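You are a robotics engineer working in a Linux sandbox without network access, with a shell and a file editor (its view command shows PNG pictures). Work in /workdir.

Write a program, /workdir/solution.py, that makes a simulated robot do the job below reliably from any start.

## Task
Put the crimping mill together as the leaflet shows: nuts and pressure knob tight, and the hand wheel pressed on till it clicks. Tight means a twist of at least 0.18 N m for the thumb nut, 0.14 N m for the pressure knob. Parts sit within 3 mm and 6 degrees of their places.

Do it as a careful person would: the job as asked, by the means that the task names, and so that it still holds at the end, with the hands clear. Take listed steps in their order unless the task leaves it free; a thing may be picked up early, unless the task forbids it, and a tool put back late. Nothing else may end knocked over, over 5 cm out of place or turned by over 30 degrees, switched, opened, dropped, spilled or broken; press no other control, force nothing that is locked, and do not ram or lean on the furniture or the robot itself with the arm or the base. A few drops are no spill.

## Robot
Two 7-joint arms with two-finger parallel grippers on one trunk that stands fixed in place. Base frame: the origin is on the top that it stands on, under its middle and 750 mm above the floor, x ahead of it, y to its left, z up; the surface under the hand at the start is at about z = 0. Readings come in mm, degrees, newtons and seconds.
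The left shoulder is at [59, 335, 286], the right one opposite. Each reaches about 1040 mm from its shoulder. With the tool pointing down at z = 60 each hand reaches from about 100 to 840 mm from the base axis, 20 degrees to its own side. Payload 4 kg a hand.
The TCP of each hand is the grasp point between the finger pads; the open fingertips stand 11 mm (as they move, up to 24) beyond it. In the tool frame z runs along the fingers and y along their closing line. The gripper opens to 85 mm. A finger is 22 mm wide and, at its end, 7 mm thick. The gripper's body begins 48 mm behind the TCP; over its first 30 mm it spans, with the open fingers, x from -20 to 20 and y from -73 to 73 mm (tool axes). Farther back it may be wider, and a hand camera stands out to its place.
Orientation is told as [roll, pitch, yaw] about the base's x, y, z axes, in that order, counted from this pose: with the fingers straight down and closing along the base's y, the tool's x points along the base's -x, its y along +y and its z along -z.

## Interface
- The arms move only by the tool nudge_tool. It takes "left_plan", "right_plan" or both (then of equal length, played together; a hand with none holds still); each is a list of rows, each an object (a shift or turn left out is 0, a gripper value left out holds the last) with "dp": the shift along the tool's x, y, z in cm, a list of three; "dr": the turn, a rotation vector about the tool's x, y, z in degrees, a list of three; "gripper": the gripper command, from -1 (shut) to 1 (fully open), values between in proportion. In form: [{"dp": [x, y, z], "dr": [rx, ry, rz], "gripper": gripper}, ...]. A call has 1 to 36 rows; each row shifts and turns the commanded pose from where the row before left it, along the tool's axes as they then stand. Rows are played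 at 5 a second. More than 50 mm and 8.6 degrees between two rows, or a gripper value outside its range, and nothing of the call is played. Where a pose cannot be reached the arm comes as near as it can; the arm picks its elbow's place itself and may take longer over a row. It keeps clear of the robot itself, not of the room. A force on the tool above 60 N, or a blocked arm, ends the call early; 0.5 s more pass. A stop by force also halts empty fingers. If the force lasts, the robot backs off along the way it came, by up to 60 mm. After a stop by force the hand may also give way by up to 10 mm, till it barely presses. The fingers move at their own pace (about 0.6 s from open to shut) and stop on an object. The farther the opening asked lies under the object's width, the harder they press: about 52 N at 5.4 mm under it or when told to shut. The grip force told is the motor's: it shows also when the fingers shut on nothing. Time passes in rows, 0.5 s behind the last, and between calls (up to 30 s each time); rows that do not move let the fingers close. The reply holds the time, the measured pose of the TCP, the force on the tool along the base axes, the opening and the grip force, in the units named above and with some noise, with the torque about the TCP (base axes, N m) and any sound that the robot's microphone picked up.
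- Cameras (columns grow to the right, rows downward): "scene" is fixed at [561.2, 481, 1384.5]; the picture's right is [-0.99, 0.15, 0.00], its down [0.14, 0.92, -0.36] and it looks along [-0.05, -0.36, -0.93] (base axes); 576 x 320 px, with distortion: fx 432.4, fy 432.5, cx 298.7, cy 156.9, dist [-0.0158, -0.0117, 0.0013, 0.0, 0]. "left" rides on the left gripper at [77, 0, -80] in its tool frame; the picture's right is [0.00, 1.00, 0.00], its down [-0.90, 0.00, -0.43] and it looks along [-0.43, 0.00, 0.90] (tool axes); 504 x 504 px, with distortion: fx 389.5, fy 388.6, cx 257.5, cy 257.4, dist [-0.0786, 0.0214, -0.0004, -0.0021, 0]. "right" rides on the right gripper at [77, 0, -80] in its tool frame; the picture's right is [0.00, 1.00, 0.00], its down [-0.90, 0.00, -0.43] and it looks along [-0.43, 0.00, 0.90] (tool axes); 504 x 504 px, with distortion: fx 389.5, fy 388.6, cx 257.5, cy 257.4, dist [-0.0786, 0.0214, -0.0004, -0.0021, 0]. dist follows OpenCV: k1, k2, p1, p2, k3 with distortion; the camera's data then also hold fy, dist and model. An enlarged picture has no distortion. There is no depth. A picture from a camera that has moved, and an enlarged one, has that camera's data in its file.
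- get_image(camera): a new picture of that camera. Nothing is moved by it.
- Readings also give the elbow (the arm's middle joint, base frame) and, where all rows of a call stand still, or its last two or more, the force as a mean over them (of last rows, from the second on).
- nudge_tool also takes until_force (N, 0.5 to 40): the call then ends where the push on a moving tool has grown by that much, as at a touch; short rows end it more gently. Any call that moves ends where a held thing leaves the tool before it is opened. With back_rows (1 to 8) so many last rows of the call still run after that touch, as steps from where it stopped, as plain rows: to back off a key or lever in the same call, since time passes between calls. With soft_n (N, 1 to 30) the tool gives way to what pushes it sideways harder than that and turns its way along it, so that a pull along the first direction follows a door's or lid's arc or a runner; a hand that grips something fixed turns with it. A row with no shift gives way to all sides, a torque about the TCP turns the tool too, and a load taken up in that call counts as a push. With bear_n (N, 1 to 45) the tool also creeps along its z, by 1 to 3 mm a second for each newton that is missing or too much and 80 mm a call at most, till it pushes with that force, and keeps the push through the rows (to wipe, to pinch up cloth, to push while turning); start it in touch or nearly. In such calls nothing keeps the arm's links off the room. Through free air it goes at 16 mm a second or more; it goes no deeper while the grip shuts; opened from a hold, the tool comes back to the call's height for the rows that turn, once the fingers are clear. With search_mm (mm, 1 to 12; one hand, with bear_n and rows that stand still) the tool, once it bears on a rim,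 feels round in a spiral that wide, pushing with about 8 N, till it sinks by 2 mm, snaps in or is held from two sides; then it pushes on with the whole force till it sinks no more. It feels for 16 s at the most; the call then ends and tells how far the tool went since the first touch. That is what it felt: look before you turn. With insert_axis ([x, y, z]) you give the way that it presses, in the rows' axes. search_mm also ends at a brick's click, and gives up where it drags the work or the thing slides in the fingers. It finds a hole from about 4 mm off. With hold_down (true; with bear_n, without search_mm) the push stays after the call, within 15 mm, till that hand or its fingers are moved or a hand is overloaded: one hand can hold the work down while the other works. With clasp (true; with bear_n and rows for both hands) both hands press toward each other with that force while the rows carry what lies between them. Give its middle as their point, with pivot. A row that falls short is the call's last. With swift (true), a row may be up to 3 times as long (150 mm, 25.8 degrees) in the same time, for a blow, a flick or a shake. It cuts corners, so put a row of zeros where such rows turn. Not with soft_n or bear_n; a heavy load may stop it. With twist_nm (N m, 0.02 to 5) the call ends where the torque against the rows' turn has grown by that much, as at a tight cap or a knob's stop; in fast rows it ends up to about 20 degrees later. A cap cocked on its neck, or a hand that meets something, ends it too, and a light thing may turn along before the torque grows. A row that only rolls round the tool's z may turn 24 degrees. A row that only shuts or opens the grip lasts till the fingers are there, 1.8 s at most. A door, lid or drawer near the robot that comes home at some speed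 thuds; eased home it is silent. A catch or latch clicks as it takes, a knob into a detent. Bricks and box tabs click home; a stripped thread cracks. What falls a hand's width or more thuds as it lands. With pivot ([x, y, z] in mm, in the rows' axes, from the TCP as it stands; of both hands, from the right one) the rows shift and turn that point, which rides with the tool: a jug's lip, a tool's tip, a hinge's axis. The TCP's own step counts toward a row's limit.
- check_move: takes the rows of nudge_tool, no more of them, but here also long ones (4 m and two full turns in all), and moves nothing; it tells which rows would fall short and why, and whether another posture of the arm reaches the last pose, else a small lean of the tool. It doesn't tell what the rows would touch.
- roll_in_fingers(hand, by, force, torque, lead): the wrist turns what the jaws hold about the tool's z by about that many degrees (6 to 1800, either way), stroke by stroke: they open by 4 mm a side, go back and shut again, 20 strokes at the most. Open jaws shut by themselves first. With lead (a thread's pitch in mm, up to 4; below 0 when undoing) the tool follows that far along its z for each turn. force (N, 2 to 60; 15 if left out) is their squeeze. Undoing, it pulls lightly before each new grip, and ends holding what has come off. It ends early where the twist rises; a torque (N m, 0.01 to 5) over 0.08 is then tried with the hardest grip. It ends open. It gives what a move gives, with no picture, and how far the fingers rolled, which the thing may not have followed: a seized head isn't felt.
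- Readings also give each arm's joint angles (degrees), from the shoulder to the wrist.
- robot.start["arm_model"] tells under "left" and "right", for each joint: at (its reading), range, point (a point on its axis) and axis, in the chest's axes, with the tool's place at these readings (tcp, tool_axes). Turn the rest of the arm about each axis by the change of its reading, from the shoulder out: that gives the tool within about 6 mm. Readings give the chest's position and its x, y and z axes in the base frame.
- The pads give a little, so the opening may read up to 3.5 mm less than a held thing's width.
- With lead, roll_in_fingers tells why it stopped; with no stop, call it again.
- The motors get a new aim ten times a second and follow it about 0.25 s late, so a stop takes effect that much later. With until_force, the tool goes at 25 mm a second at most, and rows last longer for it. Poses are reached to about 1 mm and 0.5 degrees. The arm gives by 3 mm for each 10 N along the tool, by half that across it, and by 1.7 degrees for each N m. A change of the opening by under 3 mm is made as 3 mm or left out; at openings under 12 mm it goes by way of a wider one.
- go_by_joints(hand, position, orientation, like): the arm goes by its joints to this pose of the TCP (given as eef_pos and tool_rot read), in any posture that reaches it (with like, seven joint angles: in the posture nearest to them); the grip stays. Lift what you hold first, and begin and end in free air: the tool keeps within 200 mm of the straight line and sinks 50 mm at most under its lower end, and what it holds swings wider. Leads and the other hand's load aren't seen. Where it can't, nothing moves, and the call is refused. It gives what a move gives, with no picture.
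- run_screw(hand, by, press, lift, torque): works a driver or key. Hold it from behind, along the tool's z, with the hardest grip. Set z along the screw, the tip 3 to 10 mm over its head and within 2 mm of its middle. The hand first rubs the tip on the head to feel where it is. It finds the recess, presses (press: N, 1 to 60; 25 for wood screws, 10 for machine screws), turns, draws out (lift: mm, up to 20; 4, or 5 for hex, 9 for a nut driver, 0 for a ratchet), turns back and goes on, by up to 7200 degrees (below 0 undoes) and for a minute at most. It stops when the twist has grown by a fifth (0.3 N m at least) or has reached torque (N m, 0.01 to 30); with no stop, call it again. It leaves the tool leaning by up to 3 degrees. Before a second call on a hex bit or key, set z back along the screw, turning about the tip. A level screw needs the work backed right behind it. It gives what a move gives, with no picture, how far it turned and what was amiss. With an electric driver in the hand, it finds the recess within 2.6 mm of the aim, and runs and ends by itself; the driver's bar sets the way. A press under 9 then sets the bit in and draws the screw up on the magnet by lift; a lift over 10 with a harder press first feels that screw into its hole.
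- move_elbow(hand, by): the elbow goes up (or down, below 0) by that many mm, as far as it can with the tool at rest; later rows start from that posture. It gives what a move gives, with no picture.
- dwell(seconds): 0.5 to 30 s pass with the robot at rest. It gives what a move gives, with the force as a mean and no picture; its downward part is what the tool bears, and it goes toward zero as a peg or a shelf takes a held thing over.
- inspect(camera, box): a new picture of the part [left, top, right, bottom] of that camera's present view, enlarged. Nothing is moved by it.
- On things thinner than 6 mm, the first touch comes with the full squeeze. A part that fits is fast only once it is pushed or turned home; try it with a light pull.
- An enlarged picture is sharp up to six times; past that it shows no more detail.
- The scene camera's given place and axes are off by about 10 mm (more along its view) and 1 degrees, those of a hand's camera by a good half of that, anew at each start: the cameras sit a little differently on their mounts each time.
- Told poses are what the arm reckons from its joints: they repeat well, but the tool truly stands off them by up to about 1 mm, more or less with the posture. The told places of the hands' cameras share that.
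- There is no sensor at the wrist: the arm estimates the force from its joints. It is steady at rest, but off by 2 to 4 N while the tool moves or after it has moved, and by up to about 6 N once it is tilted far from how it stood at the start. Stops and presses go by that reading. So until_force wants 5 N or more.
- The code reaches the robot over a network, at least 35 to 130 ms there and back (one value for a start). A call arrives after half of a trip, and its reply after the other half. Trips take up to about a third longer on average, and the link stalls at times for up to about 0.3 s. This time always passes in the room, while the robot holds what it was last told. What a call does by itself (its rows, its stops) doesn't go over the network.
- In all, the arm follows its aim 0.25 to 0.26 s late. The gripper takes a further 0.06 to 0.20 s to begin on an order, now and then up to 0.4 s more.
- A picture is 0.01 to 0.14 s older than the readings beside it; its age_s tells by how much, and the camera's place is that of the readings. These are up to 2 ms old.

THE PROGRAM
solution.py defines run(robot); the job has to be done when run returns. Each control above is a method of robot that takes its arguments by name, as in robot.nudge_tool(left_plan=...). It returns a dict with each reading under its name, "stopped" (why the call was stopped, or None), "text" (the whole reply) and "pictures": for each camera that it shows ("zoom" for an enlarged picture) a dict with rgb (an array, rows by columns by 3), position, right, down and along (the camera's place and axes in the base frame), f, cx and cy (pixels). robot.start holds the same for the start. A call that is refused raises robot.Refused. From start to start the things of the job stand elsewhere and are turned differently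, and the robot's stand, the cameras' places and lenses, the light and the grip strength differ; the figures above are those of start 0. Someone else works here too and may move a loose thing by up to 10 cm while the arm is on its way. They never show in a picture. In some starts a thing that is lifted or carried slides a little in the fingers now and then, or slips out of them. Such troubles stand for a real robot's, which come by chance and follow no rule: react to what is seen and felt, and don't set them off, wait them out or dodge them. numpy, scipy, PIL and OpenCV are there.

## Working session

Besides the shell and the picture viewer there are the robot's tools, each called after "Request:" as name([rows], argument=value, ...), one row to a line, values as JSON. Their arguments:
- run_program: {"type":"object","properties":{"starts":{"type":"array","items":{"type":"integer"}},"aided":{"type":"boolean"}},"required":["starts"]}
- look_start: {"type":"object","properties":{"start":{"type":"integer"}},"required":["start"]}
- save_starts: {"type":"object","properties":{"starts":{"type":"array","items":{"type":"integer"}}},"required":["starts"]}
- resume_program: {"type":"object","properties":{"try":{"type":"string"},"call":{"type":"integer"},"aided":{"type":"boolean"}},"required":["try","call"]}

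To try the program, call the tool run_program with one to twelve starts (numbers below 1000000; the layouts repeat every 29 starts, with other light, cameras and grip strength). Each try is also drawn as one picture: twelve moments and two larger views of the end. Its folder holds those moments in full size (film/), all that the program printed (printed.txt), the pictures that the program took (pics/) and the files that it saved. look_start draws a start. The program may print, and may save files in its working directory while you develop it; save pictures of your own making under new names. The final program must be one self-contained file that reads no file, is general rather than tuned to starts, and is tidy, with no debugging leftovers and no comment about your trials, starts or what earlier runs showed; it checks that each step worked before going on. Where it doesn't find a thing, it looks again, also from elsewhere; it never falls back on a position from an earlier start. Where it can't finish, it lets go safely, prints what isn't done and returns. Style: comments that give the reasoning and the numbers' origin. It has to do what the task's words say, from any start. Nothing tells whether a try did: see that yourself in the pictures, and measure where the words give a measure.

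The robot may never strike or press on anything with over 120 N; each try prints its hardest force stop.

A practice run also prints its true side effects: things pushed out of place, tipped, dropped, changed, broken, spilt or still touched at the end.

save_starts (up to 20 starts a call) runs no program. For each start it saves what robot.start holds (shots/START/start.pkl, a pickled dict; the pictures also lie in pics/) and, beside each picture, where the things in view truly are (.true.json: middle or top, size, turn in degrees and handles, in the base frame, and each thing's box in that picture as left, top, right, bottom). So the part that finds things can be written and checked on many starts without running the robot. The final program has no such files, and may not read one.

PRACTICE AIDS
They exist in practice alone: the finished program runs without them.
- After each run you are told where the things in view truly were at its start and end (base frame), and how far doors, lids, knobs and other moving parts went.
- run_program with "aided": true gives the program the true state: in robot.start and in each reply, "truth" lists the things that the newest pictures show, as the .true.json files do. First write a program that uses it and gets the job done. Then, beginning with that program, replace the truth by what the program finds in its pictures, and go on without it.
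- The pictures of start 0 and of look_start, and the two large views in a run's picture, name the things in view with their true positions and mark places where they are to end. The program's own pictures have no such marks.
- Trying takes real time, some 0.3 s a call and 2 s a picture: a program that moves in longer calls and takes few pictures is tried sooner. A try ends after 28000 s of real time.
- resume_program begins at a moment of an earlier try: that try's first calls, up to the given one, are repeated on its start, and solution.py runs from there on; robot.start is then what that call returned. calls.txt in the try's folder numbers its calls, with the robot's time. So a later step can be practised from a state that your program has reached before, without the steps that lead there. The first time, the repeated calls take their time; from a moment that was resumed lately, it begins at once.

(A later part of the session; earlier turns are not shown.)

```bash
cd /workdir/runs/032_start125; awk '/== hand wheel at call 562/{f=1} f' log.txt | cut -c1-215 | sed -e 's/real=[0-9.]* //' | grep -v 'move_e' | head -250 | grep -vE "read .* merit 0\.[0-4]" | awk 'NR<=75 || NR>=150'
```

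```text
== hand wheel at call 562 t 1495.8 real 3808 cpu 310
      #563 t=1501.7 nudge_ l n=17  p=[442.0, 286.1, 85.0] r=[0.2, 15.4, 92.3] F=[2.6, -1.4, 0.5] M=[0.23, 0.19, -0.14] w=85.1 g=0.1  j=[-28, 34, -30, 116, 2, 33, 88]
      #565 t=1503.6 nudge_ l n=3  p=[446.4, 229.1, 91.1] r=[-0.2, 15.6, 92.1] F=[1.3, -0.2, -0.8] M=[0.01, 0.21, 0.0] w=85.1 g=0.0 
   read hand wheel merit 0.89 at [446.6 232.1  31.1] tilt 1 moved [-0.43  0.08 -0.34 -0.04  0.19 -1.  ]
   plan hand wheel  left cost 1.0 drop 0.0 tilt 14 lean 15 hold 1.00 w 45.6
      #567 t=1506.8 nudge_ l n=1  p=[446.4, 229.1, 91.2] r=[-0.2, 15.7, 92.1] F=[1.3, -0.2, -0.9] M=[0.02, 0.23, 0.0] w=55.2 g=0.1 
      #568 t=1508.4 nudge_ l n=3  p=[447.3, 227.7, 80.3] r=[-0.3, 14.6, 91.6] F=[1.3, 0.1, 1.2] M=[-0.02, 0.22, 0.12] w=55.2 g=0.1 
      #569 t=1511.2 nudge_ l n=10 {'until_force': 8} p=[446.7, 228.5, 45.8] r=[-0.3, 14.6, 91.6] F=[2.5, -0.1, 0.6] M=[0.13, 0.31, 0.09] w=55.2 g=0.1  j=[-15, 39, -26, 118, 4, 24, 79]
      #570 t=1513.2 nudge_ l n=1  p=[447.1, 228.6, 46.2] r=[0.0, 14.3, 91.7] F=[1.6, -0.5, 0.9] M=[0.12, 0.21, 0.04] w=46.0 g=48.5 
      #571 t=1515.4 nudge_ l n=7  p=[446.9, 227.6, 86.4] r=[0.0, 14.3, 91.7] F=[1.4, 0.4, -1.2] M=[-0.06, 0.08, -0.09] w=46.0 g=48.6 
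      #572 t=1518.3 nudge_ l n=10  p=[457.0, -62.9, 158.3] r=[-0.2, 14.8, 105.2] F=[1.6, 0.1, -0.4] M=[-0.01, 0.11, -0.14] w=46.0 g=48.5  j=[30, 35, -16, 91, 2, 43, 32]
   frame True sup 1.00 n 53 moved [-0.16  0.21 -0.08 -0.03  0.03 -0.02]
      #574 t=1521.0 nudge_ l n=6  p=[456.7, -63.1, 49.1] r=[-0.2, 14.7, 105.1] F=[1.7, 0.3, -0.4] M=[-0.09, 0.19, 0.02] w=46.0 g=48.7 
   load firm 0.93 n 415 slid 0.90  moved [-0.37 -0.07  0.02  0.07  0.62  0.  ]
   frame True sup 1.00 n 18 moved [ 0.16 -0.19 -0.01  0.   -0.    0.02]
      #577 t=1523.3 nudge_ l n=2  p=[458.4, -68.8, 49.5] r=[0.2, 14.4, 105.7] F=[2.0, 0.4, -0.1] M=[-0.05, 0.22, 0.03] w=46.0 g=48.7 
   load firm 0.87 n 218 slid 0.92  moved [-0.02 -0.    0.07  0.01  1.2   0.02]
   frame True sup 1.00 n 16 moved [ 0.12  0.03  0.    0.    0.   -0.01]
      #580 t=1525.6 nudge_ l n=2  p=[458.4, -69.0, 49.6] r=[0.2, 12.9, 105.7] F=[1.6, -1.1, 0.1] M=[0.19, 0.16, 0.12] w=46.0 g=48.1 
   load firm 0.91 n 164 slid 0.92  moved [ 0.   -0.05  0.06 -0.03 -0.03 -0.01]
   frame True sup 1.00 n 15 moved [-0.09  0.22  0.01  0.   -0.    0.05]
      #583 t=1528.8 nudge_ l n=6 {'until_force': 8} p=[462.0, -84.6, 49.2] r=[0.2, 13.0, 105.8] F=[2.3, 2.6, -0.6] M=[-0.09, 0.23, -0.03] w=46.0 g=48.6 
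   inserted [ 0.64  0.32  0.11  0.15 -0.34 -0.07]
      #584 t=1530.4 nudge_ r n=1  p=[419.6, -595.7, 365.0] r=[0.0, -0.1, 144.1] F=[2.0, -0.1, -0.9] M=[-0.01, 0.28, -0.04] w=5.5 g=0.0 
      #585 t=1534.5 nudge_ r n=16  p=[517.7, -231.4, 130.3] r=[0.1, -24.0, 105.5] F=[0.9, -0.5, 0.6] M=[-0.23, 0.12, 0.09] w=5.5 g=0.0  j=[-4, 38, -2, 94, -26, 59, -57]
      #586 t=1536.4 nudge_ r n=6 {'until_force': 6} p=[518.0, -231.0, 124.6] r=[0.1, -24.0, 105.5] F=[0.1, -1.2, 0.1] M=[0.0, -0.03, 0.02] w=5.5 g=0.0 ["stopped in row 5 (right hand): the force on the tool 
      #587 t=1537.8 nudge_ r n=3  p=[518.0, -230.9, 124.5] r=[-0.1, -23.9, 105.6] F=[-0.5, -2.1, 8.0] M=[-0.05, 0.01, 0.03] w=5.5 g=0.9 
      #588 t=1539.2 nudge_ r n=3  p=[518.0, -230.8, 124.5] r=[-0.2, -23.8, 105.6] F=[-2.1, -4.3, 16.0] M=[-0.13, 0.08, 0.04] w=5.5 g=0.4 
      #589 t=1540.7 nudge_ r n=3  p=[518.0, -230.8, 124.4] r=[-0.3, -23.7, 105.6] F=[-2.5, -5.3, 21.5] M=[-0.13, 0.08, 0.05] w=5.5 g=1.3 
      #590 t=1542.1 nudge_ r n=3  p=[517.8, -230.7, 124.4] r=[-0.6, -23.5, 105.7] F=[-1.4, -6.3, 26.7] M=[-0.21, 0.09, 0.11] w=5.5 g=1.0 
      #591 t=1543.5 nudge_ l n=3  p=[462.3, -84.9, 48.7] r=[0.2, 12.7, 105.8] F=[0.7, 7.3, 0.7] M=[-0.15, 0.18, -0.02] w=46.0 g=48.9 
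      #592 t=1545.0 nudge_ l n=3  p=[462.7, -85.1, 48.8] r=[0.3, 12.3, 105.8] F=[-1.1, 12.5, 2.1] M=[-0.1, 0.19, -0.1] w=46.0 g=48.4 
      #593 t=1546.4 nudge_ l n=3  p=[462.9, -85.5, 48.6] r=[0.4, 11.9, 105.9] F=[-3.3, 18.7, 4.1] M=[-0.04, 0.23, -0.09] w=46.0 g=48.8 
      #594 t=1547.8 nudge_ l n=3  p=[463.5, -85.8, 48.4] r=[0.5, 11.4, 106.0] F=[-7.0, 23.8, 6.6] M=[0.09, 0.21, -0.08] w=46.0 g=48.7 
      #595 t=1549.3 nudge_ l n=3  p=[464.1, -86.5, 48.2] r=[0.5, 10.9, 106.0] F=[-8.3, 28.1, 8.0] M=[0.2, 0.26, -0.07] w=46.0 g=48.7 
      #596 t=1550.7 nudge_ l n=3  p=[465.4, -90.6, 46.9] r=[0.5, 10.8, 106.1] F=[-8.1, 28.3, 7.4] M=[0.21, 0.13, -0.06] w=46.0 g=49.0 
      #597 t=1552.1 nudge_ l n=3  p=[465.8, -92.9, 46.2] r=[0.6, 10.6, 106.0] F=[-7.8, 29.1, 7.0] M=[0.3, 0.21, -0.08] w=45.5 g=48.5 
      #598 t=1553.5 nudge_ l n=3  p=[464.0, -92.1, 48.0] r=[0.3, 12.5, 105.8] F=[1.2, 3.7, -2.2] M=[0.16, 0.04, -0.07] w=45.5 g=48.0 
      #599 t=1554.9 nudge_ l n=3  p=[463.5, -91.9, 48.1] r=[0.2, 12.8, 105.8] F=[1.8, 3.0, -2.4] M=[0.14, 0.06, -0.08] w=45.5 g=48.6 
      #600 t=1556.3 nudge_ r n=3  p=[514.6, -231.3, 126.5] r=[0.0, -24.0, 105.5] F=[-0.3, -0.7, -1.0] M=[0.04, 0.09, -0.13] w=5.5 g=0.2 
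      #601 t=1558.1 nudge_ r n=5  p=[514.4, -231.4, 176.5] r=[0.0, -24.0, 105.5] F=[2.7, -1.2, -2.8] M=[0.34, 0.33, 0.04] w=5.5 g=0.0 
      #602 t=1562.0 nudge_ r n=15  p=[419.5, -596.2, 365.2] r=[0.0, 0.0, 143.7] F=[0.7, 1.2, -1.0] M=[-0.25, 0.11, -0.09] w=5.5 g=0.1  j=[-33, 18, 6, 74, -2, 88, 2]
      #604 t=1565.5 nudge_ l n=7 {'until_force': 12} p=[456.1, -64.7, 49.3] r=[0.2, 13.0, 105.7] F=[2.3, 0.1, -0.9] M=[0.0, 0.03, -0.05] w=45.5 g=48.3 
      #605 t=1567.6 nudge_ l n=6  p=[456.1, -62.4, 48.7] r=[0.2, 13.0, 105.7] F=[1.7, -0.6, -2.1] M=[0.07, 0.09, 0.05] w=45.5 g=48.4 
   load firm 0.50 n 343 slid 0.57  moved [ 0.74  0.22  0.36 -0.09 -2.91  0.16]
   frame True sup 1.00 n 16 moved [-0.17  0.09  0.   -0.    0.   -0.01]
      #608 t=1570.6 nudge_ l n=2  p=[458.1, -67.2, 49.7] r=[0.0, 15.7, 105.7] F=[1.4, -0.1, -1.8] M=[-0.02, 0.14, -0.1] w=45.5 g=48.3 
   load firm 0.53 n 286 slid 0.59  moved [ 0.19  0.05  0.05  0.03  0.07 -0.19]
   frame True sup 1.00 n 17 moved [ 0.08  0.01  0.    0.   -0.   -0.11]
      #611 t=1574.4 nudge_ l n=6 {'until_force': 8} p=[462.3, -80.5, 49.2] r=[-0.3, 15.6, 105.2] F=[0.0, 6.7, -0.6] M=[-0.16, 0.09, -0.06] w=45.5 g=48.3 
   inserted [ 3.64  0.6  -0.75 -0.27 -0.   -0.31]
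      #612 t=1575.4 nudge_ r n=1  p=[419.7, -595.9, 365.1] r=[0.0, 0.0, 143.7] F=[0.7, 1.1, -1.0] M=[-0.24, 0.13, -0.1] w=5.5 g=0.0 
      #613 t=1579.6 nudge_ r n=16  p=[516.7, -230.4, 130.3] r=[0.0, -23.7, 105.6] F=[-0.6, -1.3, -0.6] M=[0.12, -0.14, -0.03] w=5.5 g=0.1  j=[-3, 37, -1, 94, -26, 59, -57]
      #614 t=1581.5 nudge_ r n=6 {'until_force': 6} p=[515.7, -230.4, 124.4] r=[0.0, -23.7, 105.6] F=[0.2, -1.3, -0.7] M=[0.18, -0.06, 0.07] w=5.5 g=0.0 ["stopped in row 5 (right hand): the force on the too
      #615 t=1583.0 nudge_ r n=3  p=[516.0, -230.3, 124.3] r=[0.1, -23.7, 105.6] F=[-2.8, -3.0, 7.8] M=[0.09, 0.03, 0.07] w=5.5 g=0.8 
      #616 t=1584.6 nudge_ r n=3  p=[516.0, -230.5, 124.3] r=[-0.2, -24.2, 105.7] F=[-3.8, -4.1, 15.5] M=[0.04, 0.1, 0.08] w=5.5 g=0.5 
      #617 t=1586.1 nudge_ r n=3  p=[515.9, -230.5, 124.2] r=[-0.4, -24.0, 105.8] F=[-2.8, -5.2, 20.7] M=[0.03, 0.08, 0.11] w=5.5 g=0.4 
      #618 t=1587.6 nudge_ r n=3  p=[515.7, -230.4, 124.2] r=[-0.8, -23.8, 105.9] F=[-0.5, -6.8, 25.6] M=[-0.06, 0.1, 0.17] w=5.5 g=0.8 
      #619 t=1589.1 nudge_ l n=3  p=[462.8, -87.0, 48.3] r=[0.1, 15.7, 105.3] F=[1.4, 1.4, -3.6] M=[-0.31, 0.13, -0.08] w=45.5 g=48.6 
      #620 t=1590.6 nudge_ l n=3  p=[463.2, -90.4, 48.0] r=[0.1, 15.6, 105.3] F=[1.2, 2.7, -3.3] M=[-0.18, 0.2, -0.09] w=45.5 g=48.6 
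      #621 t=1592.1 nudge_ l n=3  p=[463.9, -90.9, 47.7] r=[0.1, 15.1, 105.4] F=[0.4, 6.4, -2.1] M=[0.02, 0.24, -0.07] w=45.5 g=48.2 
      #622 t=1593.6 nudge_ l n=3  p=[464.8, -91.9, 47.3] r=[0.2, 14.8, 105.6] F=[-2.1, 11.0, 0.3] M=[0.15, 0.29, -0.01] w=45.5 g=48.6 
      #623 t=1595.1 nudge_ l n=3  p=[463.5, -90.5, 48.1] r=[0.1, 15.5, 105.3] F=[1.9, 3.1, -1.5] M=[0.06, 0.3, -0.13] w=45.5 g=48.8 
      #624 t=1596.6 nudge_ r n=3  p=[512.8, -231.2, 125.4] r=[-0.1, -24.3, 105.6] F=[0.6, -0.9, -1.0] M=[0.05, -0.03, -0.05] w=5.5 g=0.1 
      #625 t=1598.5 nudge_ r n=5  p=[512.1, -230.6, 175.4] r=[-0.1, -24.3, 105.6] F=[2.1, 0.4, -1.5] M=[-0.05, 0.14, -0.02] w=5.5 g=0.1 
      #626 t=1602.6 nudge_ r n=15  p=[418.7, -595.0, 366.5] r=[0.0, 0.2, 143.8] F=[0.7, -0.1, -0.3] M=[0.05, 0.16, -0.08] w=5.5 g=0.1  j=[-32, 18, 6, 74, -2, 88, 2]
      #628 t=1606.2 nudge_ l n=7 {'until_force': 12} p=[456.7, -63.7, 48.7] r=[0.1, 15.7, 105.3] F=[2.4, -0.3, -0.4] M=[0.02, 0.15, -0.15] w=45.5 g=48.5 
!! Trying again: the hand wheel doesn't click.
      #629 t=1609.8 nudge_ l n=12  p=[445.5, 229.4, 71.7] r=[-0.1, 15.4, 91.7] F=[0.9, -0.4, -0.1] M=[0.17, -0.05, -0.09] w=45.5 g=48.4  j=[-21, 38, -34, 117, 9, 29, 74]
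   load firm 0.44 n 433 slid 0.56 SLID moved [ 1.02 -0.21  0.91 -0.05  5.38  0.24]
      #632 t=1613.1 nudge_ l n=4  p=[446.4, 229.3, 85.6] r=[-0.2, 15.4, 91.7] F=[1.2, 0.0, -1.2] M=[-0.05, 0.08, -0.19] w=45.5 g=48.1 
   load firm 0.51 n 433 slid 0.55  moved [-0.1  -0.23  0.12  0.   -0.19  0.14]
      #635 t=1616.2 nudge_ l n=3  p=[447.5, 229.4, 72.0] r=[-0.2, 15.4, 91.7] F=[0.0, -0.5, 0.1] M=[0.03, -0.11, 0.06] w=45.5 g=48.5 
      #636 t=1618.8 nudge_ l n=9 {'until_force': 6} p=[447.3, 228.6, 52.8] r=[-0.1, 15.4, 91.7] F=[1.5, -0.3, 0.6] M=[-0.1, 0.09, 0.02] w=45.5 g=47.8 ["stopped in row 8 (left hand): the force on the tool ch
      #637 t=1620.2 nudge_ l n=1  p=[447.3, 228.7, 52.8] r=[-0.1, 15.4, 92.2] F=[1.7, 0.0, -0.3] M=[-0.1, 0.04, 0.0] w=49.3 g=0.0 
      #730 t=1869.7 nudge_ l n=3  p=[465.3, -76.5, 45.8] r=[-18.5, -33.2, -64.4] F=[-10.3, 28.6, 8.2] M=[0.22, 0.47, -0.32] w=45.5 g=48.4 
      #731 t=1871.2 nudge_ l n=3  p=[467.2, -84.8, 44.1] r=[-18.1, -33.4, -64.4] F=[-5.4, 19.7, 2.3] M=[0.22, 0.32, -0.27] w=44.4 g=44.4 
      #732 t=1873.2 nudge_ l n=3  p=[465.6, -85.1, 46.4] r=[-18.2, -34.6, -64.4] F=[3.5, 0.7, -1.6] M=[-0.06, 0.25, -0.28] w=42.9 g=48.6 
      #733 t=1874.7 nudge_ r n=3  p=[516.4, -230.1, 125.4] r=[-0.1, -24.1, 105.5] F=[0.9, 0.2, -1.8] M=[0.05, 0.13, 0.15] w=5.3 g=0.0 
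      #734 t=1876.5 nudge_ r n=5  p=[516.5, -230.4, 175.9] r=[-0.1, -24.1, 105.6] F=[0.8, 0.1, -1.4] M=[-0.11, 0.11, -0.08] w=5.3 g=0.1 
      #735 t=1880.6 nudge_ r n=15  p=[419.8, -596.2, 364.5] r=[-0.1, 0.2, 143.9] F=[0.5, 0.7, -0.6] M=[-0.24, 0.15, 0.0] w=5.3 g=0.1  j=[-32, 18, 7, 74, -2, 88, 3]
      #737 t=1884.3 nudge_ l n=8 {'until_force': 12} p=[456.6, -51.5, 46.5] r=[-18.2, -34.5, -64.4] F=[2.5, -2.2, -0.1] M=[0.15, 0.05, -0.21] w=42.9 g=47.5 
      #738 t=1886.6 nudge_ l n=6  p=[457.3, -51.6, 45.6] r=[-18.2, -34.5, -64.4] F=[3.7, -0.4, -0.3] M=[0.14, 0.39, -0.21] w=42.9 g=47.9 
   load firm 0.49 n 358 slid 0.85 SLID moved [ 8.6  -0.06 -6.22  0.16 -1.82 -0.07]
      #741 t=1890.5 nudge_ l n=3  p=[457.8, -51.7, 59.5] r=[-18.2, -34.5, -64.4] F=[3.7, 0.0, -1.6] M=[-0.11, 0.37, -0.34] w=42.9 g=48.3 
   load firm 0.47 n 358 slid 0.84 SLID moved [ 8.69 -0.08 -6.31  0.16 -1.73 -0.05]
      #744 t=1894.7 nudge_ l n=3  p=[457.7, -51.9, 46.2] r=[-18.2, -34.5, -64.4] F=[2.2, -0.3, 0.4] M=[0.08, 0.08, 0.06] w=42.9 g=48.0 
   frame True sup 0.91 n 252 moved [-0.21 -0.   -0.06 -0.   -0.01  0.05]
      #745 t=1896.6 nudge_ l n=4  p=[461.5, -68.4, 46.0] r=[-17.4, -32.7, -65.2] F=[2.2, -0.2, 0.0] M=[0.0, 0.19, -0.1] w=42.9 g=47.8 
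   load firm 0.83 n 369 slid 0.84  moved [ 0.14  0.13 -0.    0.09 -0.01 -0.4 ]
   frame True sup 0.95 n 214 moved [-0.11 -0.19 -0.01  0.    0.01 -0.05]
      #748 t=1902.1 nudge_ l n=6 {'until_force': 8} p=[465.4, -85.4, 45.6] r=[-17.4, -32.7, -65.6] F=[2.4, 0.8, 0.8] M=[0.09, 0.27, -0.04] w=42.9 g=47.8 
   inserted [-0.4  -0.75 -0.11  0.19 -0.06  0.15]
      #749 t=1903.3 nudge_ r n=1  p=[419.9, -595.9, 364.4] r=[-0.1, 0.2, 143.9] F=[0.5, 0.7, -0.7] M=[-0.24, 0.15, 0.01] w=5.3 g=0.0 
      #750 t=1907.7 nudge_ r n=16  p=[517.6, -230.3, 132.1] r=[0.1, -24.4, 105.7] F=[0.6, -0.3, -0.7] M=[0.0, 0.15, 0.08] w=5.3 g=0.1  j=[-3, 38, 0, 94, -26, 60, -56]
      #751 t=1909.7 nudge_ r n=6 {'until_force': 6} p=[518.2, -231.5, 124.4] r=[0.3, -24.0, 105.1] F=[-0.6, -1.6, 1.2] M=[0.04, -0.13, 0.07] w=5.3 g=0.0 ["stopped in row 5 (right hand): the force on the to
      #752 t=1911.2 nudge_ r n=3  p=[518.1, -231.4, 124.3] r=[-0.1, -23.9, 105.3] F=[-0.6, -2.4, 8.0] M=[0.01, -0.11, 0.11] w=4.8 g=1.7 
      #753 t=1912.7 nudge_ r n=3  p=[518.1, -231.3, 124.2] r=[-0.1, -23.8, 105.3] F=[-2.4, -4.8, 15.5] M=[-0.01, -0.06, 0.08] w=4.8 g=1.3 
      #754 t=1914.2 nudge_ r n=3  p=[518.0, -231.3, 124.2] r=[-0.3, -23.7, 105.3] F=[-2.4, -5.5, 21.2] M=[-0.08, -0.05, 0.13] w=4.8 g=1.9 
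      #755 t=1915.6 nudge_ r n=3  p=[517.9, -231.3, 124.2] r=[-0.7, -23.6, 105.5] F=[-0.6, -5.5, 26.0] M=[-0.08, -0.07, 0.1] w=4.8 g=1.5 
      #756 t=1917.1 nudge_ l n=3  p=[466.7, -85.9, 45.5] r=[-17.3, -32.6, -65.5] F=[0.9, 5.9, 1.3] M=[0.09, 0.24, -0.01] w=42.9 g=48.1 
      #757 t=1918.5 nudge_ l n=3  p=[466.8, -86.1, 45.4] r=[-17.4, -32.3, -65.2] F=[-2.4, 12.2, 3.1] M=[0.13, 0.23, 0.08] w=42.9 g=47.9 
      #758 t=1920.3 nudge_ l n=3  p=[467.0, -86.2, 45.5] r=[-17.4, -32.0, -65.1] F=[-7.1, 18.7, 5.9] M=[0.19, 0.23, 0.13] w=42.9 g=47.7 
      #759 t=1921.7 nudge_ l n=3  p=[467.1, -86.3, 45.5] r=[-17.4, -31.7, -65.1] F=[-9.6, 24.9, 8.1] M=[0.22, 0.25, 0.07] w=42.9 g=47.0 
      #760 t=1923.2 nudge_ l n=3  p=[467.2, -86.4, 45.5] r=[-17.5, -31.4, -65.1] F=[-13.8, 32.3, 11.1] M=[0.25, 0.24, -0.02] w=42.9 g=47.6 
      #761 t=1924.7 nudge_ l n=3  p=[467.4, -86.5, 45.3] r=[-17.4, -31.2, -65.2] F=[-16.3, 38.5, 13.4] M=[0.27, 0.26, -0.08] w=42.9 g=47.7 
      #762 t=1926.1 nudge_ l n=3  p=[467.5, -86.6, 45.4] r=[-17.2, -30.7, -65.5] F=[-17.4, 41.8, 16.4] M=[0.2, 0.31, 0.2] w=42.9 g=47.7 
      #763 t=1927.7 nudge_ l n=3  p=[467.7, -86.8, 45.2] r=[-16.6, -30.1, -66.0] F=[-17.9, 44.2, 19.6] M=[0.29, 0.29, 0.5] w=42.5 g=46.6 
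      #764 t=1929.1 nudge_ l n=3  p=[467.7, -86.9, 45.2] r=[-16.2, -29.7, -66.4] F=[-18.4, 46.3, 22.6] M=[0.36, 0.23, 0.64] w=42.5 g=47.4 
      #765 t=1930.6 nudge_ l n=3  p=[467.9, -87.0, 45.2] r=[-15.8, -29.3, -67.0] F=[-19.9, 47.7, 25.9] M=[0.41, 0.2, 0.78] w=42.5 g=47.1 
   NOTE #766 left F=[2.9, -0.6, 0.4] ['stopped in row 2 (left hand): the force on the tool passed its limit at 62 N (the readings are from after the stop); the commanded pose is now the mea']
      #766 t=1931.7 nudge_ l n=3  p=[467.7, -87.3, 45.5] r=[-15.7, -29.3, -67.2] F=[2.9, -0.6, 0.4] M=[0.11, 0.22, -0.01] w=42.5 g=47.7 ['stopped in row 2 (left hand): the force on the tool passed its limi
      #767 t=1933.6 nudge_ r n=5  p=[517.8, -231.8, 174.0] r=[-0.7, -23.5, 105.4] F=[0.3, -0.4, -1.0] M=[0.08, -0.06, -0.15] w=5.3 g=0.1 
      #768 t=1937.6 nudge_ r n=15  p=[419.9, -595.8, 365.2] r=[-0.1, 0.1, 143.7] F=[0.9, 0.3, -2.1] M=[-0.11, 0.18, 0.04] w=5.3 g=0.0  j=[-32, 18, 8, 74, -2, 88, 2]
      #770 t=1941.1 nudge_ l n=7 {'until_force': 12} p=[461.3, -63.2, 45.0] r=[-15.7, -29.2, -67.1] F=[3.3, -1.2, 1.1] M=[0.17, 0.2, -0.11] w=42.5 g=47.3 
!! Trying again: the hand wheel doesn't click.
      #771 t=1949.3 nudge_ l n=36  p=[448.0, 197.2, 54.6] r=[8.6, 46.2, 89.9] F=[3.6, -0.7, -0.8] M=[0.05, 0.2, -0.21] w=42.5 g=46.3  j=[-19, 51, -12, 107, -44, 53, 141]
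      #772 t=1950.7 nudge_ l n=3  p=[447.5, 204.0, 47.2] r=[2.8, 47.0, 81.9] F=[2.5, -0.4, 0.4] M=[0.13, 0.08, -0.07] w=42.5 g=47.1 
   load firm 0.89 n 375 slid 0.89  moved [ 0.21 -0.    0.1  -0.   -0.88  0.01]
      #775 t=1954.0 nudge_ l n=9 {'until_force': 6} p=[448.2, 203.8, 28.6] r=[2.3, 47.6, 81.5] F=[1.4, 0.5, 0.9] M=[0.12, 0.05, 0.1] w=42.5 g=46.7 ["stopped in row 7 (left hand): the force on the tool chang
      #776 t=1955.2 nudge_ l n=1  p=[448.1, 203.8, 28.5] r=[2.6, 48.1, 81.7] F=[1.8, -0.4, -0.6] M=[0.12, 0.12, 0.06] w=49.5 g=0.0 
      #777 t=1957.3 nudge_ l n=6  p=[448.9, 203.5, 63.5] r=[2.6, 48.0, 81.7] F=[3.3, 0.9, -1.1] M=[-0.13, 0.23, -0.27] w=49.5 g=0.0 
      #778 t=1958.8 nudge_ l n=1  p=[448.9, 203.5, 63.3] r=[2.6, 48.0, 81.7] F=[3.3, 0.9, -1.1] M=[-0.13, 0.24, -0.26] w=85.1 g=0.1 
      #779 t=1959.9 nudge_ l n=1  p=[448.9, 203.5, 63.3] r=[2.6, 48.0, 81.7] F=[3.3, 0.9, -1.2] M=[-0.14, 0.24, -0.27] w=85.1 g=0.1 
      #780 t=1961.5 nudge_ r n=1  p=[420.1, -595.4, 365.0] r=[-0.1, 0.1, 143.7] F=[0.7, 0.5, -2.2] M=[-0.14, 0.15, 0.05] w=85.1 g=0.1 
      #781 t=1966.9 nudge_ l n=22  p=[421.2, 595.8, 364.6] r=[0.1, -0.3, -144.1] F=[1.4, 0.3, -0.7] M=[-0.03, -0.03, 0.04] w=85.1 g=0.1  j=[-11, 21, 40, 74, -13, 90, 13]
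      #783 t=1970.1 nudge_ r n=2  p=[420.1, -595.4, 365.0] r=[-0.1, 0.1, 143.7] F=[0.9, 0.4, -2.1] M=[-0.14, 0.17, 0.05] w=85.1 g=0.0 
      #785 t=1975.8 nudge_ r n=17  p=[447.2, -123.6, 310.6] r=[2.9, 29.8, 141.2] F=[1.9, 0.1, -0.3] M=[-0.03, 0.09, -0.03] w=85.1 g=0.0  j=[33, 19, -22, 92, 37, 78, -104]
      #787 t=1978.3 nudge_ r n=2  p=[450.9, -123.5, 310.3] r=[2.9, 29.8, 140.7] F=[0.8, 0.1, -0.3] M=[-0.12, 0.11, -0.02] w=85.1 g=0.0 
   frame True sup 0.96 n 119 moved [-1.08 -0.03  0.11  0.03  0.02  0.04]
== hand wheel at call 788 t 1978.3 real 5123 cpu 423
      #789 t=1985.3 nudge_ r n=17  p=[420.1, -596.4, 366.2] r=[0.2, 0.2, 143.9] F=[0.3, -0.2, 0.2] M=[-0.12, 0.23, -0.04] w=85.1 g=0.0  j=[-32, 18, 7, 74, -2, 88, 2]
      #791 t=1990.8 nudge_ l n=17  p=[433.4, 165.1, 136.2] r=[-9.6, -47.6, -122.0] F=[2.9, 0.6, -0.2] M=[-0.17, 0.26, 0.02] w=85.1 g=0.1  j=[4, 48, 7, 87, -36, 86, -35]
      #793 t=1992.7 nudge_ l n=3  p=[454.0, 199.9, 81.2] r=[-9.6, -47.7, -122.0] F=[2.8, -0.6, 0.0] M=[-0.03, 0.15, -0.07] w=85.1 g=0.1 
   read hand wheel merit 0.81 at [446.2 190.3  25. ] tilt 74 moved [-4.91 -0.8  -0.1   6.53 -0.95 -6.55]
   plan hand wheel  left cost 10.0 drop 0.0 tilt 47 lean 33 hold 0.86 w 45.6
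      #795 t=2001.3 nudge_ l n=1  p=[454.0, 199.7, 81.5] r=[-9.6, -47.6, -122.0] F=[2.7, -0.6, 0.1] M=[-0.02, 0.13, -0.08] w=54.3 g=0.1 
      #796 t=2002.7 nudge_ l n=2  p=[459.6, 197.6, 68.7] r=[-13.0, -45.7, -112.7] F=[2.5, 0.9, -0.6] M=[-0.26, 0.2, 0.06] w=54.3 g=0.1 
      #797 t=2005.6 nudge_ l n=10 {'until_force': 8} p=[454.5, 200.9, 34.4] r=[-13.1, -45.7, -112.6] F=[2.8, -0.7, 0.4] M=[0.14, 0.06, 0.04] w=54.3 g=0.1  j=[0, 59, 8, 86, -38, 79, -33]
      #798 t=2007.5 nudge_ l n=1  p=[454.1, 200.1, 34.6] r=[-13.0, -45.7, -112.7] F=[2.9, -0.4, 0.2] M=[0.11, 0.13, 0.04] w=46.0 g=49.0 
      #799 t=2009.8 nudge_ l n=7  p=[459.9, 197.2, 74.4] r=[-13.0, -45.7, -112.7] F=[2.5, -0.1, -0.5] M=[-0.01, 0.12, -0.03] w=46.0 g=48.2 
      #800 t=2015.3 nudge_ l n=22  p=[458.6, -53.5, 157.2] r=[17.3, 28.7, 114.3] F=[3.1, 1.1, -0.3] M=[-0.11, 0.32, -0.18] w=46.0 g=49.2  j=[9, 39, -28, 96, -23, 38, 57]
   frame True sup 0.95 n 235 moved [-0.45 -0.01 -0.21 -0.02 -0.01  0.02]
      #802 t=2017.9 nudge_ l n=6  p=[457.8, -54.2, 47.5] r=[17.3, 29.0, 114.3] F=[3.3, -0.3, 0.2] M=[0.01, 0.29, -0.13] w=46.0 g=48.7 
   load firm 0.84 n 468 slid 0.88  moved [-0.12 -0.29  0.44 -0.3  -0.49  0.15]
   frame True sup 0.94 n 268 moved [-0.08 -0.08  0.2   0.08 -0.02 -0.11]
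      #805 t=2020.9 nudge_ l n=2  p=[459.7, -58.8, 47.4] r=[17.0, 29.4, 114.1] F=[3.7, 0.2, 0.2] M=[-0.09, 0.38, -0.17] w=46.0 g=48.9 
   load firm 0.80 n 464 slid 0.88  moved [ 0.03 -0.03 -0.01  0.02 -0.06 -0.01]
   frame True sup 0.97 n 268 moved [ 0.13 -0.08 -0.01 -0.02  0.   -0.02]
      #808 t=2024.5 nudge_ l n=6 {'until_force': 8} p=[461.8, -66.6, 47.4] r=[17.0, 29.4, 114.1] F=[3.8, 0.7, 0.8] M=[-0.03, 0.43, -0.14] w=46.0 g=48.9 ["stopped in row 5 (left hand): the force on the tool 
      #809 t=2026.5 nudge_ l n=6 {'until_force': 10} p=[463.9, -75.2, 49.2] r=[17.2, 29.5, 114.6] F=[3.5, 1.7, 0.7] M=[-0.06, 0.36, -0.12] w=46.0 g=48.4 
   inserted [ 0.6   0.42 -1.03  0.04  0.09 -0.25]
      #810 t=2028.1 nudge_ r n=1  p=[420.1, -595.8, 366.1] r=[0.2, 0.2, 143.9] F=[0.4, -0.3, 0.1] M=[-0.1, 0.21, -0.08] w=5.3 g=0.1 
      #811 t=2032.2 nudge_ r n=16  p=[519.3, -232.2, 130.7] r=[0.0, -23.7, 105.3] F=[1.4, -0.2, 0.1] M=[-0.07, 0.11, 0.24] w=5.3 g=0.1  j=[-2, 37, 1, 94, -27, 60, -56]
      #812 t=2034.2 nudge_ r n=6 {'until_force': 6} p=[519.9, -232.5, 124.4] r=[0.3, -23.9, 105.1] F=[1.2, -0.8, 0.3] M=[-0.02, 0.11, 0.29] w=5.3 g=0.1 ["stopped in row 6 (right hand): the force on the tool
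      #813 t=2035.6 nudge_ r n=3  p=[520.0, -232.2, 124.3] r=[0.2, -23.8, 105.1] F=[-0.5, -2.1, 6.6] M=[-0.05, 0.17, 0.27] w=4.8 g=1.5 
      #814 t=2037.1 nudge_ r n=3  p=[520.0, -232.1, 124.2] r=[0.0, -23.8, 105.2] F=[-2.0, -3.6, 14.2] M=[-0.04, 0.19, 0.3] w=4.8 g=1.4 
      #815 t=2038.5 nudge_ r n=3  p=[520.0, -232.1, 124.2] r=[-0.1, -23.7, 105.3] F=[-1.9, -4.1, 19.5] M=[-0.09, 0.24, 0.32] w=4.8 g=1.4 
      #816 t=2039.9 nudge_ r n=3  p=[519.9, -232.0, 124.2] r=[-0.3, -23.5, 105.3] F=[-2.2, -6.9, 26.9] M=[-0.17, 0.23, 0.33] w=4.8 g=1.2 
      #817 t=2041.4 nudge_ r n=3  p=[519.8, -232.1, 124.2] r=[-0.5, -23.5, 105.4] F=[0.7, -6.1, 26.1] M=[-0.13, 0.19, 0.36] w=4.8 g=0.5 
      #818 t=2042.8 nudge_ l n=3  p=[464.1, -75.7, 49.0] r=[17.2, 29.1, 114.5] F=[1.0, 6.8, 1.9] M=[0.12, 0.35, -0.12] w=46.0 g=48.4 
      #819 t=2044.2 nudge_ l n=3  p=[464.6, -76.2, 49.0] r=[17.3, 28.9, 114.5] F=[-1.3, 12.7, 4.2] M=[0.14, 0.36, -0.15] w=46.0 g=49.1 
      #820 t=2045.7 nudge_ l n=3  p=[464.9, -76.4, 49.0] r=[17.3, 28.7, 114.4] F=[-3.7, 19.9, 6.4] M=[0.17, 0.38, -0.22] w=46.0 g=49.1 
      #821 t=2047.1 nudge_ l n=3  p=[465.2, -76.6, 49.0] r=[17.4, 28.3, 114.5] F=[-6.0, 26.3, 8.4] M=[0.25, 0.39, -0.27] w=46.0 g=49.4 
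      #822 t=2048.5 nudge_ l n=3  p=[465.9, -78.2, 48.8] r=[17.5, 28.0, 114.5] F=[-7.7, 29.3, 9.2] M=[0.28, 0.36, -0.22] w=46.0 g=48.3 
   NOTE #823 left F=[-8.5, 34.2, 10.8] ['heard: snap']
      #823 t=2049.9 nudge_ l n=3  p=[466.5, -79.3, 49.1] r=[17.5, 27.7, 114.3] F=[-8.5, 34.2, 10.8] M=[0.36, 0.43, -0.35] w=46.0 g=49.0 ['heard: snap']
      #824 t=2051.4 nudge_ l n=3  p=[464.6, -78.3, 49.1] r=[17.1, 29.4, 114.6] F=[5.2, 0.0, 0.4] M=[0.14, 0.32, -0.11] w=46.0 g=48.5 
      #825 t=2052.8 nudge_ r n=3  p=[515.2, -232.5, 124.6] r=[0.3, -24.0, 105.2] F=[2.0, -0.1, -1.2] M=[0.08, 0.23, 0.16] w=5.5 g=0.1 
      #826 t=2054.6 nudge_ r n=5  p=[515.0, -232.5, 174.5] r=[0.3, -23.9, 105.2] F=[0.8, -0.4, -1.1] M=[0.08, 0.01, -0.09] w=5.3 g=0.1 
      #827 t=2058.6 nudge_ r n=15  p=[419.5, -595.9, 365.1] r=[-0.2, -0.1, 143.9] F=[0.9, 1.4, -0.7] M=[-0.37, 0.17, 0.02] w=5.3 g=0.0  j=[-31, 18, 9, 74, -3, 88, 3]
      #829 t=2060.9 nudge_ l n=1  p=[464.4, -77.9, 49.1] r=[17.2, 29.5, 114.7] F=[4.1, 0.4, 1.1] M=[-0.01, 0.32, -0.21] w=49.5 g=0.0 
      #830 t=2063.1 nudge_ l n=6  p=[473.7, -74.4, 84.5] r=[17.1, 29.5, 114.7] F=[2.7, -1.1, -2.3] M=[-0.09, 0.28, -0.28] w=49.5 g=0.1 
```

```bash
cd /workdir/runs; for f in 02[7-9]*/log.txt 03*/log.txt; do n=$(grep -c "heard: snap" $f); [ $n -gt 0 ] && { echo -n "${f%/*} "; grep -B3 "NOTE.*heard: snap" $f | grep -E '^      #' | tail -2 | grep -oE ' (r|F|g)=(\[[^]]*\]|[0-9.]+)' | tr -d '\n'; grep "NOTE.*heard: snap" $f | tail -1| grep -oE 'F=\[[^]]*\]' | tr '\n' ' '; echo " noclick=$(grep -c "doesn't click" $f) holds=$(awk '/== hand wheel/{f=1} f' $f | grep -c inserted)"; }; done; grep -n -A22 "^def wheel_shape\|^WHEEL" ../dev/m1_parts.py | head -70
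```

```text
028_start3  r=[-30.7, -6.9, 70.3] F=[-3.7, -16.2, -4.1] g=50.9 r=[-30.7, -6.7, 70.0] F=[-5.2, -18.9, -4.3] g=51.0F=[-7.2, -20.4, -4.5]  noclick=0 holds=1
029_start58  r=[-15.5, -11.2, 160.2] F=[24.3, -9.5, -4.9] g=34.8 r=[-15.6, -10.7, 160.1] F=[25.4, -10.5, -4.2] g=35.5F=[26.2, -12.1, -4.0]  noclick=0 holds=1
029_start60  r=[-30.0, -6.3, 23.4] F=[-10.6, -3.6, -2.0] g=47.3 r=[-30.1, -5.7, 23.3] F=[-17.3, -9.2, 1.8] g=47.7F=[-23.9, -9.7, 3.2]  noclick=0 holds=1
029_start73  r=[0.8, -13.5, -146.1] F=[14.4, 8.1, -5.8] g=47.0 r=[0.8, -13.1, -145.9] F=[18.2, 10.9, -5.7] g=47.1F=[21.6, 11.8, -5.7]  noclick=0 holds=1
029_start74  r=[0.0, -13.8, -5.1] F=[-19.2, 0.7, 5.1] g=41.0 r=[-0.1, -13.4, -4.8] F=[-24.4, 1.2, 4.6] g=40.2F=[-27.3, 0.4, 5.9]  noclick=0 holds=1
029_start77  r=[30.5, -7.0, 88.1] F=[1.2, -11.8, 0.1] g=46.7 r=[30.5, -6.5, 88.2] F=[1.6, -17.2, 0.1] g=46.9F=[-0.8, -20.6, 1.8]  noclick=0 holds=1
030_start109  r=[-15.2, -13.7, -127.5] F=[7.2, 9.1, 0.3] g=40.4 r=[-15.1, -13.4, -127.4] F=[10.9, 12.2, -0.7] g=40.7F=[12.9, 16.7, 0.5]  noclick=0 holds=1
030_start113  r=[15.8, -11.8, 42.5] F=[-17.3, -19.8, 6.0] g=44.5 r=[15.8, -11.5, 42.6] F=[-19.7, -24.2, 7.7] g=43.2F=[-21.8, -28.2, 8.2]  noclick=0 holds=1
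030_start88  r=[0.1, -54.8, -80.7] F=[-1.0, 13.3, 0.9] g=43.2 r=[-0.1, -54.5, -80.5] F=[-4.4, 21.3, 3.3] g=42.0F=[-6.7, 25.2, 3.8]  noclick=0 holds=1
030_start94  r=[-15.6, 14.6, -126.3] F=[-5.3, -14.2, 3.2] g=42.9 r=[-15.7, 14.2, -126.3] F=[-8.1, -20.3, 5.2] g=42.4F=[-11.8, -24.1, 7.7]  noclick=0 holds=1
030_start97  r=[-0.3, 13.8, 43.4] F=[11.5, 9.9, -3.1] g=41.7 r=[-0.3, 13.3, 43.6] F=[14.6, 13.4, -3.6] g=41.2F=[15.9, 15.3, -3.3]  noclick=0 holds=2
032_start120  r=[-0.4, -12.3, 135.4] F=[16.6, -16.7, -2.3] g=43.5 r=[-0.5, -11.9, 135.2] F=[19.6, -19.8, -2.2] g=43.2F=[22.4, -23.1, -2.9]  noclick=0 holds=1
032_start121  r=[15.9, -12.6, -142.6] F=[19.9, 14.6, -3.9] g=39.9 r=[15.9, -12.2, -142.4] F=[23.2, 17.3, -3.4] g=39.4F=[25.1, 18.6, -5.1]  noclick=0 holds=1
032_start122  r=[-15.3, 12.0, 49.7] F=[13.9, 24.8, -0.6] g=35.9 r=[-15.2, 11.8, 49.9] F=[14.3, 27.7, -0.2] g=35.2F=[14.9, 27.8, -0.5]  noclick=1 holds=3
032_start124  r=[0.0, 14.1, 34.7] F=[17.7, 8.1, -2.1] g=49.0 r=[-0.1, 13.7, 34.8] F=[22.6, 11.2, -2.5] g=48.3F=[25.2, 13.0, -3.1]  noclick=0 holds=1
032_start125  r=[17.4, 28.3, 114.5] F=[-6.0, 26.3, 8.4] g=49.4 r=[17.5, 28.0, 114.5] F=[-7.7, 29.3, 9.2] g=48.3F=[-8.5, 34.2, 10.8]  noclick=2 holds=5
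032_start130  r=[-0.1, 13.7, 141.5] F=[-4.3, 4.8, 1.1] g=38.9 r=[-0.2, 13.2, 141.5] F=[-10.8, 10.2, 4.4] g=39.1F=[-14.4, 11.5, 5.1]  noclick=0 holds=1
032_start133  r=[0.0, 14.8, 131.4] F=[-12.0, 15.6, 0.2] g=43.6 r=[-0.1, 14.3, 131.6] F=[-15.2, 18.8, -0.6] g=43.4F=[-18.1, 20.8, -0.4]  noclick=0 holds=1
132:def wheel_shape():
133-    shape = Shape(1.13, rough=0.55)
134-    shape.rod(ORIGIN, 0, -6, 6, 22.8)
135-    shape.arc(6 * EX, 0, 4.24)
136-    shape.arc(-6 * EX, 0, 5.3)
137-    shape.rod(15 * EZ, 0, 6, 22, 4.6, rims=(0, 1))
138-    return shape
139-
140-
141-def tray_shape(fixtures):
142-    """A tray of 266 x 306 mm with its wooden fixtures (x, y, half sizes, top)."""
143-    shape = Shape(5.0, rough=0.8, backdrop=True)
144-    shape.box(-133, 133, -153, 153, 0, 5, edges=False)
145-    for side in SIDES:
146-        shape.box(128 * side, 133 * side, -153, 153, 0, 10, edges=False)
147-        shape.box(-133, 133, 148 * side, 153 * side, 0, 10, edges=False)
148-        shape.line((133 * side, -135, 10), (133 * side, 135, 10))
149-        shape.line((-115, 153 * side, 10), (115, 153 * side, 10))
150-    for x, y, half_x, half_y, top in fixtures:
151-        shape.box(x - half_x, x + half_x, y - half_y, y + half_y, 5, top, edges=False)
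152-        shape.rectangle(x - half_x, x + half_x, y - half_y, y + half_y, top)
153-    return shape
154-
--
328:WHEEL = Kind("hand wheel", wheel_shape(), "pale", all_round(EX), [Faces(EY, 45.6, ORIGIN, (6, 0, 3), 72)],
329-             [shift(85, 0, 34.05)], entry=12.0, round_about=0, way=EX,
330-             stored=[shift(0, 0, 30) @ crank for crank in all_round(EX)[::2]], black=(9, 23), tight=2.0)
331-# The leaflet's steps 2 to 13, in its order.
332-PARTS = (FEED, DELIVERY, GUIDE, LOW, LOWER, MIDDLE, UPPER, TOP, BAR, YOKE, NUT, KNOB, WHEEL)
333-
334-ROLLER_TRAY = Kind("roller tray", tray_shape([(-101, -71, 12, 50, 13)] + [
335-    (x, y, 3, 15, 28) for x in (-48, 72) for y in (46, 114)]), "grey", HALF_TURN[:1])
336-YOKE_TRAY = Kind("yoke tray", tray_shape([(-85, 75, 3, 70, 14), (-5, 75, 3, 70, 14), (85, 25, 15, 15, 19),
337-                                          (75, 100, 14, 22, 16)]), "grey", HALF_TURN[:1])
338-BARE_TRAY = Kind("tray", tray_shape([]), "grey", HALF_TURN)
339-STAND = Kind("robot's stand", stand_shape(), "pale", HALF_TURN[:1])
340-LEAFLET = Kind("leaflet", leaflet_shape(), "pale", HALF_TURN[:1])
341-
342-
343-class Thing:
344-    """One thing in the room; seat is its pose in the frame's axes once it has been fitted there."""
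345-
346-    def __init__(self, kind, pose):
347-        self.kind, self.pose, self.seat = kind, pose, None
348-        self.set_down = 0           # how often a hand has set it down on its way
349-        self.lost = False           # whether it has gone missing; pose is then where it was last
350-
```

```bash
cd /workdir/dev; sed -n 1,135p m1_parts.py; grep -n -A32 "^def finger_tip" m1_parts.py
```

```text
# ---------------------------------------------------------------- the kit
# All sizes were measured on the parts with the hand cameras. A part's own axes are those that it has in the
# finished mill: x along the rollers toward the hand wheel, y from the feed table to the delivery table, z up.
ORIGIN = np.zeros(3)
SIDES = (-1, 1)
BASE_TOP, SILL_TOP, TABLE_TOP, POST_TOP, YOKE_TOP, STUD_TOP = 14.0, 22.0, 47.0, 90.0, 98.0, 110.6
BASE_HALF, TRAY_HALF, TRAY_FLOOR = (75, 80), (133, 153), 5.0
STUDS = ((60, -20), (-60, 20))
LEAFLET_LEAN, TALLEST = 60.0, 270.0     # the leaflet is the tallest thing; till it is found, the hands stay above that


def frame_shape():
    shape = Shape(2.37)
    shape.box(-75, 75, -80, 80, 2, BASE_TOP)
    for sx, sy in itertools.product(SIDES, SIDES):
        shape.slot(36 * sx, 52 * sy, BASE_TOP, 2.25, 17.3, 1.2)
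        # A post, with a chamfer of 1.5 x 2 mm on the three sides that lead a bearing in.
        x0, x1, y0, y1, neck = 54 * sx, 66 * sx, 10.4 * sy, 30 * sy, POST_TOP - 2
        shape.box(x0, x1, y0, y1, BASE_TOP, neck, edges=False)
        shape.box(x0 + 1.5 * sx, x1 - 1.5 * sx, y0 + 1.5 * sy, y1, BASE_TOP, POST_TOP, edges=False)
        shape.rectangle(x0 + 1.5 * sx, x1 - 1.5 * sx, y0 + 1.5 * sy, y1, POST_TOP)
        shape.line((x0, y0, neck), (x1, y0, neck))
        for x in (x0, x1):
            shape.line((x, y0, SILL_TOP), (x, y0, neck))
            shape.line((x, y1, BASE_TOP), (x, y1, neck))
            shape.line((x, y0, neck), (x, y1, neck))
    for x, y in STUDS:
        shape.box(x - 6, x + 6, -10.4, 10.4, BASE_TOP, SILL_TOP, edges=False)
        for face in (x - 6, x + 6):
            shape.line((face, -10.4, SILL_TOP), (face, 10.4, SILL_TOP))
        shape.rod(np.array([x, y, 0]), 2, POST_TOP, STUD_TOP - 1, 3, rims=(0, 0))
        shape.arc(np.array([x, y, STUD_TOP]), 2, 2.3, least=10)
    return shape


def table_shape(slotted):
    shape = Shape(2.37)
    shape.box(-48, 48, -25, 25, 35, 41)
    for sx in SIDES:
        shape.box(34 * sx, 38 * sx, -17, 17, 0, 35)
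        if slotted:
            shape.slot(24 * sx, -3, 41, 1.7, 10.3, 1.0)
    return shape


def guide_shape():
    shape = Shape(1.13, fillet=0.8)
    shape.box(-4, 4, -19, 19, -3.7, 10)
    shape.box(-1.5, 1.5, -10.1, 10.1, -10, -3.7)
    return shape


def bearing_shape(height, notches):
    """An H seen from above, whose grooves take the posts; notches tells the ends (-1, 1) that take a shaft."""
    shape = Shape(1.13)
    thick, wide, core, groove, notch, top = 9.4, 14.0, 10.0, 6.4, 4.25, height / 2
    for sy in SIDES:
        shape.box(-thick, thick, sy * notch, sy * core, -top, top, edges=False)
        for sx in SIDES:
            shape.box(sx * groove, sx * thick, sy * core, sy * wide, 1.5 - top, top - 1.5, edges=False)
            shape.box(sx * (groove + 1.2), sx * thick, sy * core, sy * wide, -top, top, edges=False)
            shape.line((sx * thick, sy * wide, -top), (sx * thick, sy * wide, top))
            shape.line((sx * groove, sy * wide, 1 - top), (sx * groove, sy * wide, top - 1))
            for sz in SIDES:
                shape.line((sx * thick, sy * notch * (sz in notches), sz * top), (sx * thick, sy * wide, sz * top))
                shape.line((sx * thick, sy * wide, sz * top), (sx * (groove + 1), sy * wide, sz * top))
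                shape.line((sx * groove, sy * core, sz * (top - 1)), (sx * groove, sy * wide, sz * (top - 1)))
        for sz in SIDES:
            shape.line((-groove, sy * core, sz * top), (groove, sy * core, sz * top))
            if sz in notches:
                shape.line((-thick, sy * notch, sz * top), (thick, sy * notch, sz * top))
    shape.box(-thick, thick, -notch, notch, notch * (-1 in notches) - top, top - notch * (1 in notches), edges=False)
    for sz, sx in itertools.product(notches, SIDES):
        shape.arc(np.array([sx * thick, 0, sz * top]), 0, notch, *((200, 340) if sz > 0 else (20, 160)))
    return shape


def roller_shape(driven):
    """The fluted drum, and at -x the gear; the tips of the teeth make its outline, their flanks its rims."""
    shape = Shape(1.87, rough=0.3)
    shape.rod(ORIGIN, 0, -48.5, 48.5, 13.95, rims=(0, 0))
    shape.rod(ORIGIN, 0, -49.1, 49.1, 12.7, outline=False)
    shape.rod(ORIGIN, 0, -72, -49.1, 4, rims=(0, 0))
    shape.rod(ORIGIN, 0, -80.7, -72.1, 14.8, rims=(0, 0))
    for x in (-80.9, -71.9):
        shape.arc(x * EX, 0, 14)
    shape.rod(ORIGIN, 0, -83, -80.7, 4, rims=(1, 0))
    if driven:
        shape.rod(ORIGIN, 0, 49.1, 73, 4, rims=(0, 0))
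        shape.rod(ORIGIN, 0, 73, 80, 7.5)
        shape.rod(ORIGIN, 0, 80, 91, 4, rims=(0, 1))
    else:
        shape.rod(ORIGIN, 0, 49.1, 69, 4, rims=(0, 1))
    return shape


def bar_shape():
    shape = Shape(2.37)
    shape.box(-66.6, 66.6, -9.6, 9.6, -3.9, 3.9)
    for sx in SIDES:
        shape.box(66.6 * sx, 70.6 * sx, -13.8, 13.8, -3.9, 3.9)
    return shape


def yoke_shape():
    shape = Shape(2.37)
    shape.box(-70, 70, -28, 28, -4, 4)
    for (x, y), radius in zip(STUDS + ((0, 0),), (3.75, 3.75, 4.3)):
        for z in (-4, 4):
            shape.arc(np.array([x, y, z]), 2, radius, least=16)
    return shape


def nut_shape():
    shape = Shape(1.13, rough=0.35)
    shape.rod(ORIGIN, 2, 5.8, 14.3, 12.8, rims=(1, 0))
    shape.rod(ORIGIN, 2, 0, 5.8, 7, rims=(1, 0))
    shape.arc(15 * EZ, 2, 12.1)
    for z in (0, 15):
        shape.arc(z * EZ, 2, 3.2)
    return shape


def knob_shape():
    shape = Shape(1.13, rough=0.65)
    shape.rod(ORIGIN, 2, 21.9, 33.9, 16.8, rims=(1, 0))
    shape.rod(ORIGIN, 2, 0, 21.9, 4, rims=(1, 0))
    shape.arc(34.9 * EZ, 2, 16.0)
    return shape


def wheel_shape():
    shape = Shape(1.13, rough=0.55)
    shape.rod(ORIGIN, 0, -6, 6, 22.8)
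    shape.arc(6 * EX, 0, 4.24)
356:def finger_tip(opening):
357-    """How far the tips stand beyond the TCP: 11 mm when open and 24 mm when shut, on links of 57.5 mm."""
358-    return 11.5 + np.sqrt(57.5 ** 2 - (37 - (85 - opening) / 2) ** 2) - 44
359-
360-
361-@functools.cache
362-def hand_shape(opening, whole=True):
363-    """The gripper at this opening (whole mm) in the tool's axes; whole adds what its camera can't see."""
364-    shape, inner, tip = Shape(), opening / 2, finger_tip(opening)
365-    for side in SIDES:
366-        shape.box(-11, 11, side * inner, side * (inner + 7), tip - 37.5, tip, edges=False)
367-        shape.box(-7.5, 7.5, side * inner, side * (inner + 13.5), tip - 38, tip - 7, edges=False)
368-        shape.box(-14, 14, side * (inner + 2), side * (inner + 35), tip - 65, tip - 37, edges=False)
369-        shape.box(-19.5, 19.5, side * min(inner + 2, 13), side * (inner + 13), -60, tip - 39, edges=False)
370-    shape.box(-20, 20, -73, 73, -95, -48, edges=False)
371-    if whole:
372-        shape.box(64, 100, -16, 16, -115, -74, edges=False)
373-        shape.box(-57, -32, -25, 25, -123, -79, edges=False)
374-        shape.rod(ORIGIN, 2, -170, -90, 45, rims=(0, 0), outline=False)
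375-        shape.rod(ORIGIN, 2, -360, -170, 68, rims=(0, 0), outline=False)
376-    return shape
377-
378-
```

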